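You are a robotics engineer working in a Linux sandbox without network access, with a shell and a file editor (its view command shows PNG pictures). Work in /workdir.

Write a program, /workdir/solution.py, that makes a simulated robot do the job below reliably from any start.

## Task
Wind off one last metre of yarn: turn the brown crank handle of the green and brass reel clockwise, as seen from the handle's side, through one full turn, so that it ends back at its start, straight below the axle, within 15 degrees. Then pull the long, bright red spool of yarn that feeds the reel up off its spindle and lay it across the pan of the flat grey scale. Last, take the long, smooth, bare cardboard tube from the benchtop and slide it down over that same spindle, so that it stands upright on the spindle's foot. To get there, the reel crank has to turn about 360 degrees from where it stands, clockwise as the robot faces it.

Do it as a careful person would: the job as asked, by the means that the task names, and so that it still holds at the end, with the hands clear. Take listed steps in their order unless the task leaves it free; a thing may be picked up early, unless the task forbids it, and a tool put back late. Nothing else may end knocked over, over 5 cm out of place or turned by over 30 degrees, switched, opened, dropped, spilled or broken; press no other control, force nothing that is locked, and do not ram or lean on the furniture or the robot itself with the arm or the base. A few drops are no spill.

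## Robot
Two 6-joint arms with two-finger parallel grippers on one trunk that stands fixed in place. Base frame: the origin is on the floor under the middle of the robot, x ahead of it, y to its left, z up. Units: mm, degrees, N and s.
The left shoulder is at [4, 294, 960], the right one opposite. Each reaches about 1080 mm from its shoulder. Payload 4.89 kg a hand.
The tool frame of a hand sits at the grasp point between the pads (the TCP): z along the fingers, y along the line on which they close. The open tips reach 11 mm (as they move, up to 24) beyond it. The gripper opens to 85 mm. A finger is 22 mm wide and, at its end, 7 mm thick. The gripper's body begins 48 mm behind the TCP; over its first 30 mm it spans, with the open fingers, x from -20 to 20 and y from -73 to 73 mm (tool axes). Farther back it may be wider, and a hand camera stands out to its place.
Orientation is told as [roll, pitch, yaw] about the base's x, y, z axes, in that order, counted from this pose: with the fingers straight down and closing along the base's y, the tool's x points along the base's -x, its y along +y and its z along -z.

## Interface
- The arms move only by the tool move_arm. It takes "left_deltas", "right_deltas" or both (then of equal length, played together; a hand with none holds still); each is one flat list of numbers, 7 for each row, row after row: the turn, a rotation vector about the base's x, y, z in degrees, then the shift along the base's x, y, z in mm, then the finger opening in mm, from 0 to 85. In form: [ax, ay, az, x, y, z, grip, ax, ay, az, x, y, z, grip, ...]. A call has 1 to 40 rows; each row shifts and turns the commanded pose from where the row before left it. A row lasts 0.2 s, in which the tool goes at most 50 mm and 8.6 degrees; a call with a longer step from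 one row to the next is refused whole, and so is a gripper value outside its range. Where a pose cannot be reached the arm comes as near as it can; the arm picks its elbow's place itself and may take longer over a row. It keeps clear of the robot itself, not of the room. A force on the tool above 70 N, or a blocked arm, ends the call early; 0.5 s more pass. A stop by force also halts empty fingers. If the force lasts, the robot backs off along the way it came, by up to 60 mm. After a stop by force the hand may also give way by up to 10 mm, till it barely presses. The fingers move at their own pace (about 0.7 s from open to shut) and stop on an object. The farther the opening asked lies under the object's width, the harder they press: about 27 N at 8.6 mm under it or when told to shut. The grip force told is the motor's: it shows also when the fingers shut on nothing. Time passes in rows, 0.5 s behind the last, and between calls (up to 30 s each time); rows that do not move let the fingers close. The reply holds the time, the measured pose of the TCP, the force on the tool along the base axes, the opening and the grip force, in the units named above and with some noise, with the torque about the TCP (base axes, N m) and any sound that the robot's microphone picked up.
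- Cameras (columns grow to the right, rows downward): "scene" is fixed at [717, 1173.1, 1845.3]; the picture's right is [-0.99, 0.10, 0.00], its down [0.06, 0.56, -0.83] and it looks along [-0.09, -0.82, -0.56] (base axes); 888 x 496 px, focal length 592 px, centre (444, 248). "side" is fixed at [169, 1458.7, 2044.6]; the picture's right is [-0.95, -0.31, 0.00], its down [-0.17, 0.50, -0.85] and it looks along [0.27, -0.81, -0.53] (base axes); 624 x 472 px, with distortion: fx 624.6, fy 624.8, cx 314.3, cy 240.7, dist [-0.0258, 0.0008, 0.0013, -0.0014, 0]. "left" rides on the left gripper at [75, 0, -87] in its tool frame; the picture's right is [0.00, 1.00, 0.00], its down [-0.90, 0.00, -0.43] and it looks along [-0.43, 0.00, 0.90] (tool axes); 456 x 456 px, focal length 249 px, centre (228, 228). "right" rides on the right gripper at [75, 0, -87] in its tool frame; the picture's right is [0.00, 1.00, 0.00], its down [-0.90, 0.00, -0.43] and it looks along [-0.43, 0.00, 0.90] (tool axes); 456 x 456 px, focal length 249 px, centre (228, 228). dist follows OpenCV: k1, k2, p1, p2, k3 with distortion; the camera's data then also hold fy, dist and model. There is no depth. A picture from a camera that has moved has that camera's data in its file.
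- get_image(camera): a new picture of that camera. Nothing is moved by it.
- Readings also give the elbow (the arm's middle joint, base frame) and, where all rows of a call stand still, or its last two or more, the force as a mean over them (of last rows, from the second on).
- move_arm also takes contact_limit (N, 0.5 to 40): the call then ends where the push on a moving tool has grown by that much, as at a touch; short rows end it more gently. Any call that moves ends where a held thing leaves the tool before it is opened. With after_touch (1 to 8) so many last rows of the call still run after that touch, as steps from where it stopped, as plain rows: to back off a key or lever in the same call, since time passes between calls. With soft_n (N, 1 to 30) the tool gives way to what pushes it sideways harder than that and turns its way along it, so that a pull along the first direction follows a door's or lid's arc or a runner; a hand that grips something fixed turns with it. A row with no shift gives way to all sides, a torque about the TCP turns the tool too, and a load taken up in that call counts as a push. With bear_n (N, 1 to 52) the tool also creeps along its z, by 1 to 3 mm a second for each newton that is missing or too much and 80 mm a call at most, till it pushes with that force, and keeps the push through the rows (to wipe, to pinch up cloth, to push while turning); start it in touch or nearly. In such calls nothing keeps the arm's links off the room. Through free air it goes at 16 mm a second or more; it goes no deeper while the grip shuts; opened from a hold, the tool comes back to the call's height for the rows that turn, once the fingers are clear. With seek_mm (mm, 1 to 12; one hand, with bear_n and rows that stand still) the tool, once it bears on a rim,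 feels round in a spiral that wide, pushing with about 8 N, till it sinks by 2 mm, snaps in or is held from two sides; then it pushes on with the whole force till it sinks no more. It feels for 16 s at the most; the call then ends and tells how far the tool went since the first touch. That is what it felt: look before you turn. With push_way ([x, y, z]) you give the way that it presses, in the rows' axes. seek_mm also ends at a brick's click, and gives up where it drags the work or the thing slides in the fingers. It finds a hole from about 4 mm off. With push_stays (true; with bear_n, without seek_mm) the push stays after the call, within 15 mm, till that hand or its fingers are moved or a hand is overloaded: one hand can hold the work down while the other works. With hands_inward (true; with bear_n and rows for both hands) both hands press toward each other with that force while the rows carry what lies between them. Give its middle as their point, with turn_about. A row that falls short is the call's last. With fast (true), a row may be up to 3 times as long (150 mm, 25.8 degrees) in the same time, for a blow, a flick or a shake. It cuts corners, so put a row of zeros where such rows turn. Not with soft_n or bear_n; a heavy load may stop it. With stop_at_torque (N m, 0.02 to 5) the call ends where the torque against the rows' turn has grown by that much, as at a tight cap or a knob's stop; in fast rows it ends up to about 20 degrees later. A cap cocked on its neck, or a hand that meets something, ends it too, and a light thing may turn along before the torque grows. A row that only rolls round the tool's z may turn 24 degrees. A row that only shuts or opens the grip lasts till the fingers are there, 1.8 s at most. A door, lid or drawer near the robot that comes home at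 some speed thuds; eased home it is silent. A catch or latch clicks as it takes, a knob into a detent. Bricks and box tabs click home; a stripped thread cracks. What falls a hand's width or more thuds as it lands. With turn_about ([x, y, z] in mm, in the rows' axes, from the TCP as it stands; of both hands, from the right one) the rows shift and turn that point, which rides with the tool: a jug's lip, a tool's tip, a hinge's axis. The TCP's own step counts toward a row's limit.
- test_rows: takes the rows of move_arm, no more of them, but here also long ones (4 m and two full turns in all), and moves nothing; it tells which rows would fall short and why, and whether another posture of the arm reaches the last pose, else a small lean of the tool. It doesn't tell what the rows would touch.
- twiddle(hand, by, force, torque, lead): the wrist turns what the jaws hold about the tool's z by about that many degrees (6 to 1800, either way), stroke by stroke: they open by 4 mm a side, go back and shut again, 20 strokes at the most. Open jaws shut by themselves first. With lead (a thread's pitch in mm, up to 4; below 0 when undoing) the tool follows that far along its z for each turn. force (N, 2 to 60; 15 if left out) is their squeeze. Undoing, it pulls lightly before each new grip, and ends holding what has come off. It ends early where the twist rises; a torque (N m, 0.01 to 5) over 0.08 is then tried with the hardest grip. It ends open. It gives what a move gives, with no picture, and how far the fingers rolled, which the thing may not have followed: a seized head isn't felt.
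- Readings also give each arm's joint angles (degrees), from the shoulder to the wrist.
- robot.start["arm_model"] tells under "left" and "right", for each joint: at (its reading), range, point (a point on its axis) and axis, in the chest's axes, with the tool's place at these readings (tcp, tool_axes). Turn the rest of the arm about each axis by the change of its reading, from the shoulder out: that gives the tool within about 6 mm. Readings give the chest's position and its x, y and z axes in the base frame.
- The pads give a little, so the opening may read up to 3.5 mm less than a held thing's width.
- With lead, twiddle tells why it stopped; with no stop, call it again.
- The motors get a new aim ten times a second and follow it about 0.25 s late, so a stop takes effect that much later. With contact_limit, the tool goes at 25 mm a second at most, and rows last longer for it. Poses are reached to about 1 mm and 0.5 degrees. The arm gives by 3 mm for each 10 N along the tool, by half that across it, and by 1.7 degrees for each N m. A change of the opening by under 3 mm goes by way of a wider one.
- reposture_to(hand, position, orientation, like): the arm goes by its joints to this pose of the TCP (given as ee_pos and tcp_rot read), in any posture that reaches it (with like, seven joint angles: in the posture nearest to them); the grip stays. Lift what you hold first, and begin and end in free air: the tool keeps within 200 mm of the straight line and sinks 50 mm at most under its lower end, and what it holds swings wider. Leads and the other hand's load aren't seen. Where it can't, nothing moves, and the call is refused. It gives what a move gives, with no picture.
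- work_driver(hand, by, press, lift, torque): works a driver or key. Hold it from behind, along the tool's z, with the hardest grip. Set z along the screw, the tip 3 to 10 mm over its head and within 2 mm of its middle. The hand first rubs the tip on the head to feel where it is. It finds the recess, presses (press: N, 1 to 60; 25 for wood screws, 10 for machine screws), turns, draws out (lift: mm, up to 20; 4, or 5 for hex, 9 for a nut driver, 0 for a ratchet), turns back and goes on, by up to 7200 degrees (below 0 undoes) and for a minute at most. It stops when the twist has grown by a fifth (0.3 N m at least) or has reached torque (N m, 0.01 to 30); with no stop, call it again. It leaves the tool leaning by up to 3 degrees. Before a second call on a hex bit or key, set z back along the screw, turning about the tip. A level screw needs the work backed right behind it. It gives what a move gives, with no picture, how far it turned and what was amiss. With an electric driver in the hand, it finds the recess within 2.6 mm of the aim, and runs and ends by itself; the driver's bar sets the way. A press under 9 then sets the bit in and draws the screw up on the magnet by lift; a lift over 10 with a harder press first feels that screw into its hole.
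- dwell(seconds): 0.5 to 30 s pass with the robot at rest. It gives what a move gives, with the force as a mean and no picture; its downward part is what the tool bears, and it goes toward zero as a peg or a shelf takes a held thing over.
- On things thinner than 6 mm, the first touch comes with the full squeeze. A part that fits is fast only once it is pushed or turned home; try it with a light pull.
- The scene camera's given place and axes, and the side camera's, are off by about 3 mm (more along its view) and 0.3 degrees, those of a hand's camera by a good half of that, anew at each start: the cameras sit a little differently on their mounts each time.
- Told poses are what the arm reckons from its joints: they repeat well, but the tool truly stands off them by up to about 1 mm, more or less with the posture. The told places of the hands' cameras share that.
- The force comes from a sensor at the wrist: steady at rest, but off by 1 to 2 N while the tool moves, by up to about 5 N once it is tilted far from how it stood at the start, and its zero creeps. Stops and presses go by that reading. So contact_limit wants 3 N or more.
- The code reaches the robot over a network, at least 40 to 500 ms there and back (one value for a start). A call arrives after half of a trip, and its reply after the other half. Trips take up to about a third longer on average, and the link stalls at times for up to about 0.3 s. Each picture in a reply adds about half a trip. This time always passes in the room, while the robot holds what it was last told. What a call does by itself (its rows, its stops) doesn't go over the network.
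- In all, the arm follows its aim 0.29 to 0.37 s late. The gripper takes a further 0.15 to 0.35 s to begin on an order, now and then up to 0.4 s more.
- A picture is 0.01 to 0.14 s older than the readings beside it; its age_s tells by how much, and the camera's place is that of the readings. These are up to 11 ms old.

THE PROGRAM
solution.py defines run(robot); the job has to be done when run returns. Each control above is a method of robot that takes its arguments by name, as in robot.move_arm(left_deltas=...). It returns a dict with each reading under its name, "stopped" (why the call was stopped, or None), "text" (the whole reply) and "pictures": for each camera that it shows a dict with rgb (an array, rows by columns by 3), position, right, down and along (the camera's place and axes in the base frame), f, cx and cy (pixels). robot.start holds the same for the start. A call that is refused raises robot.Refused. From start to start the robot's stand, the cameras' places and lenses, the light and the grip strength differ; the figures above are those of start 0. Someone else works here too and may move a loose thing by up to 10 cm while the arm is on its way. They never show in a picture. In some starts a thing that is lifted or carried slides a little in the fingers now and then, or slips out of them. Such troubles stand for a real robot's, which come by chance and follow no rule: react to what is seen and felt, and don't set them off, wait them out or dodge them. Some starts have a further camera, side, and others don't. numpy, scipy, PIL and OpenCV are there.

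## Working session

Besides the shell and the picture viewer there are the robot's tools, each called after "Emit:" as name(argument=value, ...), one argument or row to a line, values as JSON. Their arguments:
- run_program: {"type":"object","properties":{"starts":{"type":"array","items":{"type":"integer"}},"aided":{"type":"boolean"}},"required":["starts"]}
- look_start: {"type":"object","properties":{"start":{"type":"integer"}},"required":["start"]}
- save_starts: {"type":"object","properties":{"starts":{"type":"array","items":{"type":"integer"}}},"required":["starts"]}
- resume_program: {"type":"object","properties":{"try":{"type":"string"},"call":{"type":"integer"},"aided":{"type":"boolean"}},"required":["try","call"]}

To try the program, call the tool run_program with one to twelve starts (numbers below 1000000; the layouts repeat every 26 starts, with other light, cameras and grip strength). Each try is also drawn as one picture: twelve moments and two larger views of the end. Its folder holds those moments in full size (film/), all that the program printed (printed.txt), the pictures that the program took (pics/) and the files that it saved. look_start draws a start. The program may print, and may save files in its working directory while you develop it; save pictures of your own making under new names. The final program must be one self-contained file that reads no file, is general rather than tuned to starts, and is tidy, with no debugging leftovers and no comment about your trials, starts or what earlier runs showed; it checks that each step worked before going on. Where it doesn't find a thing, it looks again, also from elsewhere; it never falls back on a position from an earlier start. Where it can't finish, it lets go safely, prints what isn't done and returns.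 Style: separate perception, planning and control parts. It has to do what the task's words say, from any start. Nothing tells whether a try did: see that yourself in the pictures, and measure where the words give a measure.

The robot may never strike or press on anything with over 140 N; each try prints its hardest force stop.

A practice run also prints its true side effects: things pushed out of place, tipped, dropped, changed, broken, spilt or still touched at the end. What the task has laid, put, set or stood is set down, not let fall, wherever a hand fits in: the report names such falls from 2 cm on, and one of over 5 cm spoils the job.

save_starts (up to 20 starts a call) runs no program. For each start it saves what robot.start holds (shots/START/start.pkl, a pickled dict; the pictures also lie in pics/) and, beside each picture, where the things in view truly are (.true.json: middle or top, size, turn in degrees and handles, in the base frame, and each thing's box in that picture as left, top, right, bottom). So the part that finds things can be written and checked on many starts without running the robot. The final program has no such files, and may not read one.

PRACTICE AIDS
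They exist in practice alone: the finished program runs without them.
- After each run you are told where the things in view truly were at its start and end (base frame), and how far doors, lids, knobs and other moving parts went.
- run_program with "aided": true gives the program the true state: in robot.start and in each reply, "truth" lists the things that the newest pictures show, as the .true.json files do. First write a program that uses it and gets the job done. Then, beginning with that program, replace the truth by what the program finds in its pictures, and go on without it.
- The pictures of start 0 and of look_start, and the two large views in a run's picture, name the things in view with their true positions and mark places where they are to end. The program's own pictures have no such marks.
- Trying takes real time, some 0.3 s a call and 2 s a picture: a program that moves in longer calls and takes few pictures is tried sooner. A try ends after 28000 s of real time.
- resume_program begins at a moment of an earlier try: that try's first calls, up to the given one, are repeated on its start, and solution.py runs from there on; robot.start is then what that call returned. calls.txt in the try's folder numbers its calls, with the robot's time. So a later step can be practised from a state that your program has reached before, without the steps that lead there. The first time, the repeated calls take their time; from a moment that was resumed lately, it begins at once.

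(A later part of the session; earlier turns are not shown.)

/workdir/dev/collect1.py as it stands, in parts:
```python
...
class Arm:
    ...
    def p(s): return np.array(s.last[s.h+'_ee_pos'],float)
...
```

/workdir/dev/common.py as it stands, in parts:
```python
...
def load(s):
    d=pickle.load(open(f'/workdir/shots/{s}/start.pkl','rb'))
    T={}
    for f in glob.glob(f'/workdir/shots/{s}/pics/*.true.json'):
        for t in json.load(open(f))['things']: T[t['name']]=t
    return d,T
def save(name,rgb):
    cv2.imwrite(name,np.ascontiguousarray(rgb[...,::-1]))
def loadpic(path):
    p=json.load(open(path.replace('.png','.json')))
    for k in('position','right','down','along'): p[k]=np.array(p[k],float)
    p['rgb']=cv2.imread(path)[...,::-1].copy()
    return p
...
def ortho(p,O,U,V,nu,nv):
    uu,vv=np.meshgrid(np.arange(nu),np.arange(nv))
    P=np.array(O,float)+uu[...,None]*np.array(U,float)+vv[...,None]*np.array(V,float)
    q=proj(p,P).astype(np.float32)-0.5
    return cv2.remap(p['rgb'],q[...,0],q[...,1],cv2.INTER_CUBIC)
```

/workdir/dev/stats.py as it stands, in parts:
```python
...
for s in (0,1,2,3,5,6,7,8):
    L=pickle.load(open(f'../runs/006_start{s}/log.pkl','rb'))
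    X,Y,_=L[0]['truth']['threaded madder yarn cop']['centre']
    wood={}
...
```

View /workdir/dev/a.png

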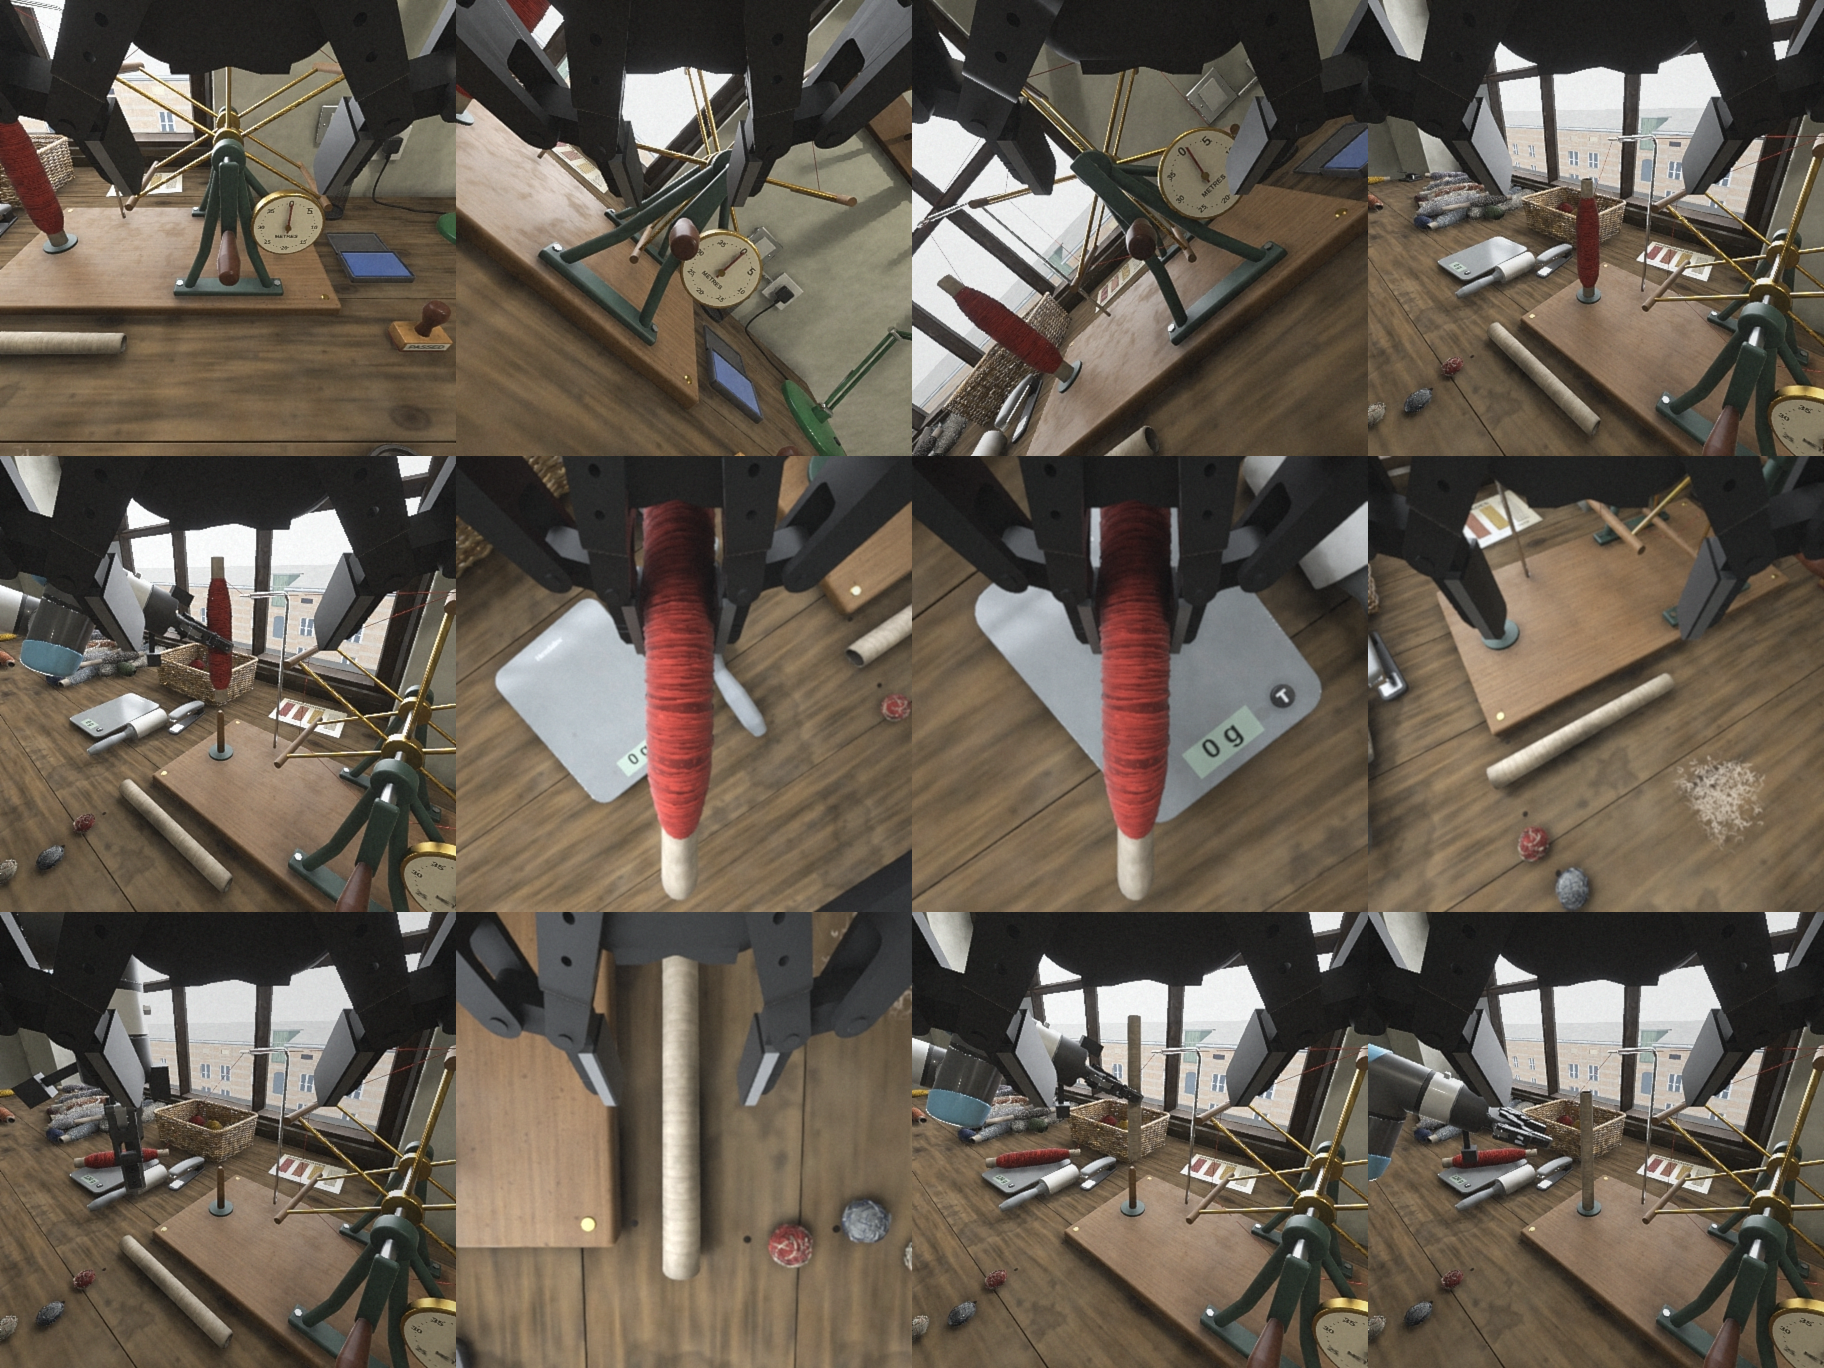

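```bash
cd /workdir/dev; cat > prof.py <<'E'
from common import *
def side(p,C,d,s0,s1,half,k=4):
    C=np.array(C,float);d=np.array(d,float);w=C-p['position'];n=np.cross(d,w);n/=np.linalg.norm(n)
    return ortho(p,C+d*s1-n*half,n/k,-d/k,int(2*half*k),int((s1-s0)*k)).astype(np.float32)
acc={}
for s in (0,1,2,3,5,6,7,8):
    L=pickle.load(open(f'../runs/006_start{s}/log.pkl','rb'))
    X,Y,_=L[0]['truth']['threaded madder yarn cop']['centre']
    acc.setdefault('cop',[]).append(side(L[6]['pic'],[X,Y,878],[0,0,1],-30,290,40))
    acc.setdefault('copR',[]).append(side(L[5]['pic'],[X,Y,878],[0,0,1],-30,290,40))
    acc.setdefault('sp',[]).append(side(L[13]['pic'],[X,Y,878],[0,0,1],-30,290,40))
    acc.setdefault('tube',[]).append(side(L[20]['pic'],[X,Y,878],[0,0,1],-30,290,40))
    acc.setdefault('h',[]).append(side(L[2]['pic'],[X-205,Y-330,1017],[1,0,0],-100,220,40))
    acc.setdefault('fr',[]).append(ortho(L[2]['pic'],[X-111,Y-330+130,1168],[0,-.25,0],[0,0,-.25],1040,1280).astype(np.float32))
out=np.hstack([np.mean(v,0) for v in acc.values()]);out=np.clip(out*1.5,0,255).astype(np.uint8)
for k in range(0,1280,40):
    out[k,::320]=255
    for x in range(0,1920,320): out[k,x:x+10]=255
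    cv2.putText(out,str(290-k//4),(12,k+4),0,.4,(255,255,0),1)
save('a.png',cv2.resize(out,None,fx=.7,fy=.7,interpolation=cv2.INTER_AREA))
a=np.mean(acc['cop'],0);red=np.log(a[...,0]+6)-np.log(a[...,1]+6)
print([(290-k//4,(red[k]>.42).sum()/8) for k in range(120,1120,40)])
E
python3 prof.py
```

```text
[(260, np.float64(0.0)), (250, np.float64(0.0)), (240, np.float64(13.5)), (230, np.float64(16.5)), (220, np.float64(18.125)), (210, np.float64(19.75)), (200, np.float64(21.375)), (190, np.float64(22.5)), (180, np.float64(23.25)), (170, np.float64(22.375)), (160, np.float64(22.625)), (150, np.float64(23.375)), (140, np.float64(23.0)), (130, np.float64(23.375)), (120, np.float64(22.875)), (110, np.float64(23.375)), (100, np.float64(23.875)), (90, np.float64(22.875)), (80, np.float64(23.25)), (70, np.float64(23.625)), (60, np.float64(23.125)), (50, np.float64(22.0)), (40, np.float64(19.25)), (30, np.float64(15.125)), (20, np.float64(0.0))]
```

View /workdir/dev/a.png

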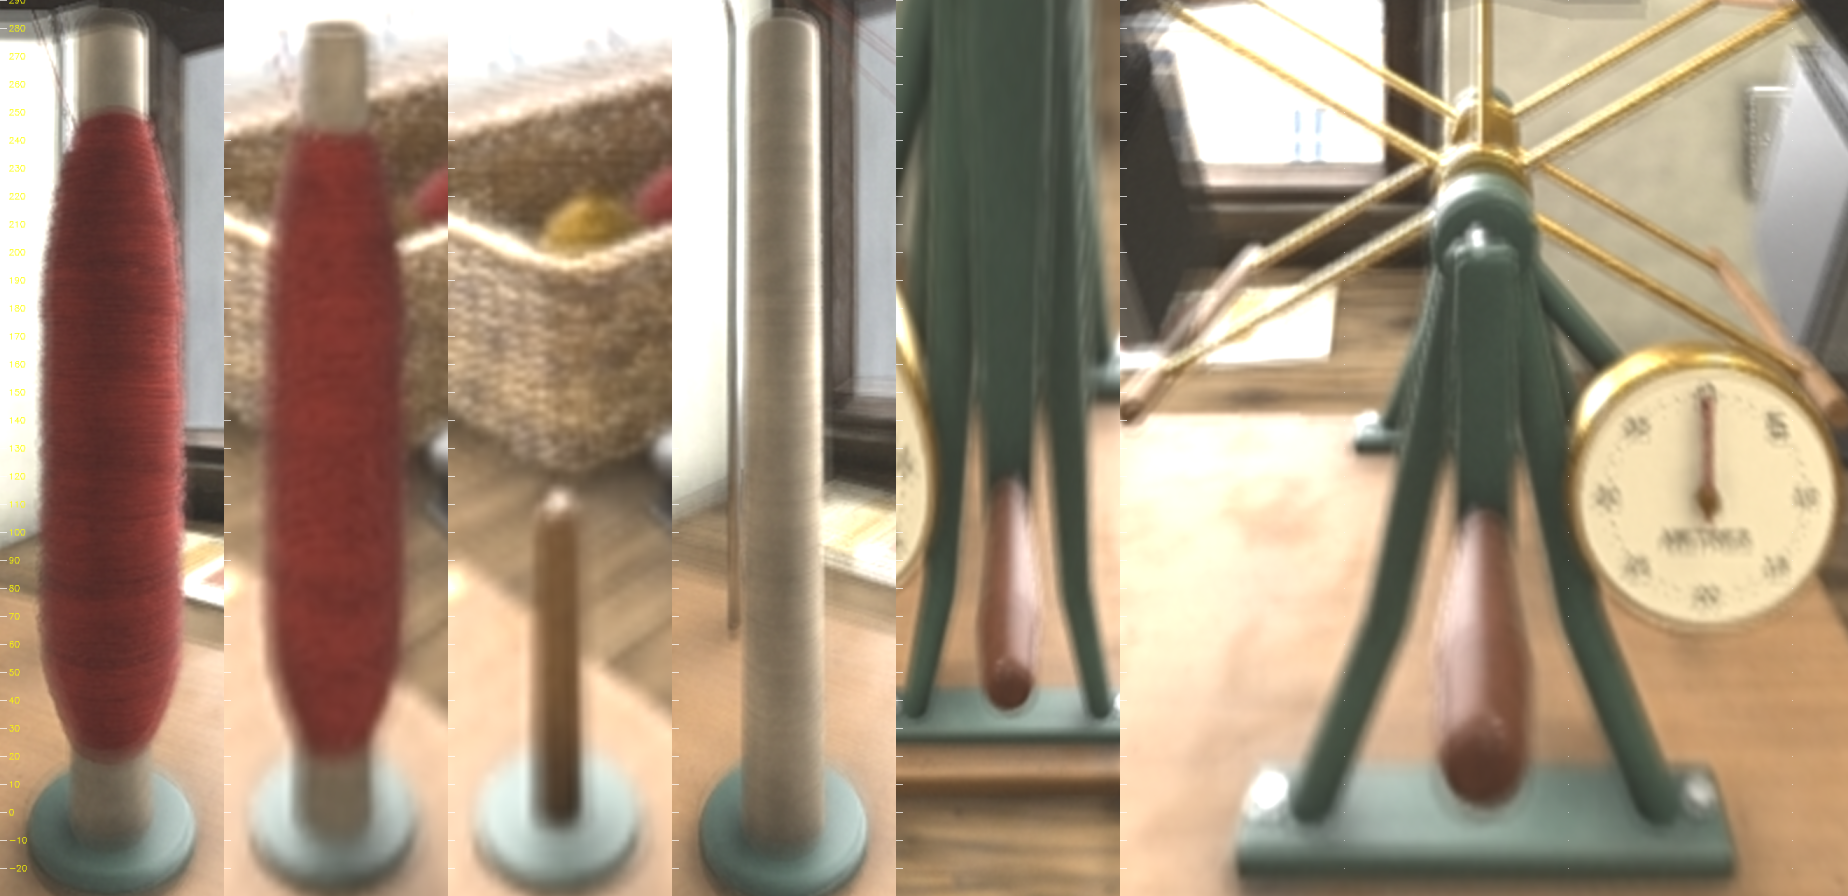

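```bash
cd /workdir; ls; ls dev runs; cat dev/common.py; cat dev/collect1.py
```

```text
dev
pics
runs
shots
solution.py
start0
dev:
a.png
b.png
collect1.py
common.py
kin.py
lib0.py
prof.py
show.py
stats.py

runs:
003_start4
004_start4
005_start4
006_start0
006_start1
006_start2
006_start3
006_start5
006_start6
006_start7
006_start8
007_start3
008_start3
import pickle,json,glob,numpy as np,cv2
def load(s):
    d=pickle.load(open(f'/workdir/shots/{s}/start.pkl','rb'))
    T={}
    for f in glob.glob(f'/workdir/shots/{s}/pics/*.true.json'):
        for t in json.load(open(f))['things']: T[t['name']]=t
    return d,T
def save(name,rgb):
    cv2.imwrite(name,np.ascontiguousarray(rgb[...,::-1]))
def loadpic(path):
    p=json.load(open(path.replace('.png','.json')))
    for k in('position','right','down','along'): p[k]=np.array(p[k],float)
    p['rgb']=cv2.imread(path)[...,::-1].copy()
    return p
def grid(ims,cols):
    h=max(i.shape[0] for i in ims);w=max(i.shape[1] for i in ims)
    rows=(len(ims)+cols-1)//cols
    out=np.zeros((rows*h,cols*w,3),np.uint8)
    for k,i in enumerate(ims):
        out[k//cols*h:k//cols*h+i.shape[0],k%cols*w:k%cols*w+i.shape[1]]=i
    return out
def ray(p,u,v):
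    d=p['along']+p['right']*(u-p['cx'])/p['f']+p['down']*(v-p['cy'])/p['f']
    return d/np.linalg.norm(d)
def proj(p,P):
    d=np.asarray(P,float)-p['position']
    z=d@p['along']
    return np.stack([p['cx']+p['f']*(d@p['right'])/z,p['cy']+p['f']*(d@p['down'])/z],-1)
def tri(obs):
    A=np.zeros((3,3));b=np.zeros(3)
    for p,u,v in obs:
        d=ray(p,u,v);M=np.eye(3)-np.outer(d,d);A+=M;b+=M@p['position']
    return np.linalg.solve(A,b)
def hit(p,u,v,ax,val):
    d=ray(p,u,v);return p['position']+d*(val-p['position'][ax])/d[ax]
def ortho(p,O,U,V,nu,nv):
    uu,vv=np.meshgrid(np.arange(nu),np.arange(nv))
    P=np.array(O,float)+uu[...,None]*np.array(U,float)+vv[...,None]*np.array(V,float)
    q=proj(p,P).astype(np.float32)-0.5
    return cv2.remap(p['rgb'],q[...,0],q[...,1],cv2.INTER_CUBIC)
import numpy as np,pickle
from scipy.spatial.transform import Rotation as Rot
R0=np.diag([-1.,1,-1]);UP=np.array([0,0,1.])
def rpy(r,p,y): return Rot.from_euler('xyz',[r,p,y],degrees=True).as_matrix()@R0
def Rx(a): return Rot.from_euler('x',a,degrees=True).as_matrix()
LOG=[]
class Arm:
    def __init__(s,robot,h):
        s.r=robot;s.h=h;s.last=robot.start;s.grip=85;s.cp=s.p;s.cR=s.R
    @property
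    def p(s): return np.array(s.last[s.h+'_ee_pos'],float)
    @property
    def R(s): return rpy(*s.last[s.h+'_tcp_rot'])
    def say(s,tag):
        l=s.last;h=s.h
        print(tag,h[0],l['clock'],np.round(s.p-s.cp,1),'F',l[h+'_ft_force'],'gap',l[h+'_finger_gap'],l[h+'_grasp_force'],(l['stopped'] or '')[:90],[x for x in l['text'].split('\n') if 'sound' in x or 'hear' in x or 'thud' in x])
    def path(s,poses,grip=None,step=40,tag='',**k):
        if grip is not None: s.grip=grip
        rows=[];p,R=s.cp,s.cR
        for P,Q in poses:
            P=p if P is None else np.array(P,float);Q=R if Q is None else Q
            d=P-p;w=np.degrees(Rot.from_matrix(Q@R.T).as_rotvec())
            n=int(max(1,np.ceil(np.linalg.norm(d)/step),np.ceil(np.linalg.norm(w)/8)))
            rows+=[[*(w/n),*(d/n),s.grip]]*n;p,R=P,Q
        s.cp,s.cR=p,R
        for i in range(0,len(rows),40):
            s.last=s.r.move_arm(**{s.h+'_deltas':[float(x) for r in rows[i:i+40] for x in r]},**k)
            if s.last['stopped']: break
        s.say(tag)
        if s.last['stopped']:
            if s.last['stopped'] and 'force on the tool changed' not in s.last['stopped']: print(s.last['text'])
            s.cp,s.cR=s.p,s.R
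    def go(s,P=None,R=None,**k): s.path([(P,R)],**k)
    def pic(s,tag,cam=None):
        r=s.r.get_image(camera=cam or s.h);T={t['name']:t for t in r['truth']}
        LOG.append(dict(tag=tag,cam=cam or s.h,pic=r['pictures'][cam or s.h],truth=T,read={k:v for k,v in r.items() if k.startswith(('left','right'))}))
        o=''
        for n in('threaded madder yarn cop','empty paper tube','yarn scale'):
            if n in T:
                c=np.array(T[n]['centre']);o+=f" | {n[-4:]} {c} yaw {T[n]['yaw']} tilt {T[n].get('tilt')}"
                if s.grip==0 and np.linalg.norm(c-s.p)<60: o+=f' inhand {np.round(s.R.T@(c-s.p))}'
        print('   PIC',tag,o)
        s.T.update(T)
def run(robot):
  try:
    T={t['name']:t for t in robot.start['truth']};Arm.T=T
    X,Y,_=T['threaded madder yarn cop']['centre']
    L=Arm(robot,'left');Rr=Arm(robot,'right')
    L.go([380,170,1330],rpy(0,-15,0));Rr.go([380,-200,1330],rpy(0,-15,0));L.pic('survey');Rr.pic('survey')
    def c(a): return np.array([X-207,Y-330+68*np.sin(np.radians(a)),1085-68*np.cos(np.radians(a))])
    R=rpy(0,-50,0)
    Rr.go(c(0)+[-70,0,120],rpy(0,-30,0));Rr.pic('handle')
    Rr.go(c(0)-80*(Rx(-45)@R)[:,2],Rx(-45)@R,grip=45);Rr.pic('handle')
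    Rr.go(c(0),step=20,tag='at handle')
    for a in range(0,360,90):
        Rr.go(grip=16,tag='close')
        Rr.path([(c(a+b),Rx(b-45)@R) for b in np.arange(6,91,6)],tag='stroke')
        Rr.go(grip=40)
        if a<270: Rr.go(R=Rx(-45)@R)
    Rr.go(Rr.cp-80*Rr.cR[:,2],grip=85);Rr.pic('handle_end')
    Rr.go([X-270,Y-250,1250],rpy(0,-40,40));Rr.pic('cop')
    R=rpy(0,-60,-30);z=R[:,2];G=np.array([X,Y,1005.])-2*z
    L.path([(G-140*z+[0,0,100],R),(G-110*z,R)]);L.pic('cop')
    L.go(G,step=20);L.go(grip=0,tag='cop grip')
    for k in range(6): L.go(L.cp+4*UP,step=2,tag='pull')
    L.go(G+[0,0,140],step=15,tag='up');L.pic('cop_held');L.pic('cop_held','right')
    S=np.array(T['yarn scale pan']['top'])
    R2=rpy(0,30,-35);P=S+[0,0,25.5]-2*R2[:,2]
    L.go(P+[-20,-130,170],R2,tag='carry');L.pic('scale_held')
    S=np.array(T['yarn scale pan']['top']);P=S+[0,0,25.5]-2*R2[:,2]
    L.go(P+[0,0,40]);L.pic('scale_hover')
    S=np.array(T['yarn scale pan']['top']);P=S+[0,0,25.5]-2*R2[:,2]
    L.go(P+[0,0,20]);L.go(P+[0,0,-10],step=3,contact_limit=4,tag='set')
    L.go(grip=58);L.go(grip=85);L.go(L.cp+[0,0,160]);L.pic('laid')
    U=np.array(T['empty paper tube']['centre'])
    L.go(U+[-20,0,250],rpy(0,0,-30));L.pic('tube');L.pic('tube','right')
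    U=np.array(T['empty paper tube']['centre'])
    R3=rpy(0,30,-90);P=U-6*R3[:,2]
    L.go(P+[0,0,70],R3,grip=60);L.pic('tube_hover');U=np.array(T['empty paper tube']['centre']);P=U-6*R3[:,2]
    L.go(P+[0,0,70]);L.go(P,step=10,contact_limit=5,tag='down');L.pic('tube_at')
    L.go(grip=0,tag='tube grip');L.go(P+[0,0,100],tag='lift');L.pic('tube_held')
    G=np.array([X,Y,1018.])-6*z
    L.go(G+[-100,20,150],R,tag='turn');L.go(G+[0,0,135]);L.pic('tube_over');L.pic('tube_over','right')
    L.go(G+[0,0,-10],step=5,contact_limit=8,tag='insert');L.pic('tube_in','right')
    L.go(grip=60);L.go(L.cp-110*z);L.pic('tube_on');L.pic('tube_on','right')
  finally:
    pickle.dump(LOG,open('log.pkl','wb'))
```

```bash
cd /workdir; cat dev/kin.py; cat dev/show.py; cat dev/stats.py | head -80; ls runs/006_start0; cat runs/006_start0/calls.txt | head -100
```

```text
import numpy as np,pickle
from scipy.spatial.transform import Rotation as Rot
from scipy.optimize import least_squares
R0=np.diag([-1.,1,-1])
M=pickle.load(open('/workdir/shots/0/start.pkl','rb'))['arm_model']
def rpy(r,p,y): return Rot.from_euler('xyz',[r,p,y],degrees=True).as_matrix()@R0
def fk(h,q,full=False):
    m=M[h];R=np.eye(3);t=np.zeros(3);pts=[]
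    for i in range(7):
        a=np.array(m['axis'][i]);p=np.array(m['point'][i])
        pts.append(R@p+t+[0,0,960])
        if not a.any(): continue
        r=Rot.from_rotvec(a/np.linalg.norm(a)*np.radians(q[i]-m['at'][i])).as_matrix()
        t=t+R@(p-r@p);R=R@r
    P=R@np.array(m['tcp'])+t+[0,0,960]; RR=R@np.array(m['tool_axes']).T
    return (P,RR,pts) if full else (P,RR)
def ik(h,P,R,q0):
    m=M[h];rg=np.array(m['range']);idx=[0,1,3,4,5,6]
    def f(x):
        q=np.zeros(7);q[idx]=x;p,r=fk(h,q)
        return np.r_[p-P,200*Rot.from_matrix(r@R.T).as_rotvec()]
    s=least_squares(f,np.clip(np.array(q0,float)[idx],rg[idx,0]+.01,rg[idx,1]-.01),bounds=(rg[idx,0],rg[idx,1]))
    q=np.zeros(7);q[idx]=s.x
    return q,np.linalg.norm(s.fun)
def path(h,q,poses,n=8,verbose=True):
    for P,R in poses:
        p0,r0=fk(h,q);w=Rot.from_matrix(R@r0.T).as_rotvec();worst=0
        for k in range(1,n+1):
            q,e=ik(h,p0+(np.array(P)-p0)*k/n,Rot.from_rotvec(w*k/n).as_matrix()@r0,q);worst=max(worst,e)
        pts=fk(h,q,True)[2]
        if verbose: print(np.round(P),'q',np.round(q),'err %.1f'%worst,'elbow',np.round(pts[3]),'w1',np.round(pts[4]),'w2',np.round(pts[5]),'w3',np.round(pts[6]))
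    return q
import sys
from common import *
run=sys.argv[1];sel=sys.argv[2] if len(sys.argv)>2 else 'all';sc=float(sys.argv[3]) if len(sys.argv)>3 else 1
cols=int(sys.argv[4]) if len(sys.argv)>4 else 4
d=glob.glob(f'/workdir/runs/{run}*')[0]
fs=[f for f in sorted(glob.glob(d+'/pics/*.png')) if '/000_' not in f]
if sel!='all':
    ks=[int(x) for x in sel.split(',')];fs=[f for f in fs if int(f.split('/')[-1].split('_')[0]) in ks]
ims=[]
for f in fs:
    i=loadpic(f)['rgb']
    if 'left' in f.split('/')[-1] or 'right' in f.split('/')[-1]: i=i[::-1,::-1]
    i=cv2.resize(i,None,fx=sc,fy=sc,interpolation=cv2.INTER_CUBIC if sc>=1 else cv2.INTER_AREA).copy()
    cv2.putText(i,f.split('/')[-1][:-4],(5,16),0,.55,(255,255,0),1);ims.append(i)
save('/workdir/dev/a.png',grid(ims,cols))
from common import *
np.set_printoptions(precision=2,suppress=True,linewidth=200)
def feat(rgb):
    l=np.log(cv2.GaussianBlur(rgb.astype(np.float32),(0,0),.7)+6)
    return np.dstack([l[...,0]-l[...,1],l[...,2]-l[...,1],l[...,1]])
def samp(F,p,P):
    q=proj(p,P)-.5;q=q.round().astype(int);ok=(q>=0).all(1)&(q<456).all(1)
    return np.median(F[q[ok,1],q[ok,0]],0) if ok.any() else np.full(3,np.nan)
res={}
for s in (0,1,2,3,5,6,7,8):
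    L=pickle.load(open(f'../runs/006_start{s}/log.pkl','rb'))
    X,Y,_=L[0]['truth']['threaded madder yarn cop']['centre']
    wood={}
    for l in L[:2]:
        F=feat(l['pic']['rgb']);wood[l['cam']]=np.median(F[40:200,:].reshape(-1,3),0)
    print(s,wood)
    t=np.linspace(-1,1,30)[:,None]
    items={'cop':([0,1,5,6],[X,Y,980]+t*[0,0,50]),'handle':([1,2,3,4],[X-205,Y-330,1017]+t*[15,0,0]),'tube':([0,1,12,13,14],[X-200,Y-50,864]+t*[0,100,0]),
      'scale':([0,9,10],[X-42,Y+391,868]+t*[0,70,0]),'display':([0,11],[X-142,Y+380,868]+t*[0,25,0]+[8,0,0]),'board':([0,1,13,20],[X-80,Y-50,872]+t*[0,50,0]),'foot':([0,1,6,18,20],[X-22,Y,878]+t*[0,6,0]),'spindle':([8,13,18],[X,Y,940]+t*[0,0,30]),'tube_on':([20,21],[X,Y,980]+t*[0,0,80])}
    for n,(ks,P) in items.items():
        for k in ks:
            l=L[k];F=feat(l['pic']['rgb']);w=wood[l['cam']].copy()
            res.setdefault((n,k),[]).append(samp(F,l['pic'],P)-w)
for k,v in res.items():
    v=np.array(v);print(k,'min',np.nanmin(v,0),'med',np.nanmedian(v,0),'max',np.nanmax(v,0))
calls.txt
film
film.png
log.pkl
pics
printed.txt
solution.py
1 1.4 s move_arm
2 2.6 s move_arm
3 2.8 s get_image
4 3.0 s get_image
5 5.7 s move_arm
6 5.8 s get_image
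7 8.1 s move_arm
8 8.2 s get_image
9 9.9 s move_arm
10 13.2 s move_arm
11 17.9 s move_arm
12 19.3 s move_arm
13 23.5 s move_arm
14 25.8 s move_arm
15 29.6 s move_arm
16 31.0 s move_arm
17 34.2 s move_arm
18 36.8 s move_arm
19 40.6 s move_arm
20 43.0 s move_arm
21 46.2 s move_arm
22 48.3 s move_arm
23 52.1 s move_arm
24 53.7 s move_arm
25 55.6 s move_arm
26 55.8 s get_image
27 58.2 s move_arm
28 58.4 s get_image
29 62.1 s move_arm
30 62.2 s get_image
31 64.3 s move_arm
32 66.8 s move_arm
33 68.0 s move_arm
34 69.2 s move_arm
35 70.5 s move_arm
36 71.7 s move_arm
37 72.9 s move_arm
38 74.1 s move_arm
39 77.2 s move_arm
40 77.4 s get_image
41 77.6 s get_image
42 80.7 s move_arm
43 80.8 s get_image
44 82.7 s move_arm
45 82.8 s get_image
46 83.9 s move_arm
47 85.7 s move_arm
48 87.3 s move_arm
49 88.9 s move_arm
50 90.8 s move_arm
51 90.9 s get_image
52 94.2 s move_arm
53 94.3 s get_image
54 94.5 s get_image
55 97.2 s move_arm
56 97.3 s get_image
57 98.4 s move_arm
58 102.2 s move_arm
59 102.4 s get_image
60 104.7 s move_arm
61 106.1 s move_arm
62 106.2 s get_image
63 109.9 s move_arm
64 111.4 s move_arm
65 111.5 s get_image
66 111.8 s get_image
67 118.3 s move_arm
68 118.4 s get_image
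69 120.1 s move_arm
70 121.6 s move_arm
71 121.8 s get_image
72 122.0 s get_image
```

```bash
cd /workdir/dev; python3 show.py 006_start0 all 0.7 6; ls ../runs/006_start0/pics | head -60
```

```text
000_left.json
000_left.png
000_right.json
000_right.png
000_scene.json
000_scene.png
000_side.json
000_side.png
003_left.json
003_left.png
004_right.json
004_right.png
007_right.json
007_right.png
009_right.json
009_right.png
035_right.json
035_right.png
037_right.json
037_right.png
040_left.json
040_left.png
052_left.json
052_left.png
053_right.json
053_right.png
056_left.json
056_left.png
058_left.json
058_left.png
066_left.json
066_left.png
068_left.json
068_left.png
069_right.json
069_right.png
072_left.json
072_left.png
075_left.json
075_left.png
079_left.json
079_left.png
083_left.json
083_left.png
084_right.json
084_right.png
087_right.json
087_right.png
090_left.json
090_left.png
091_right.json
091_right.png
```

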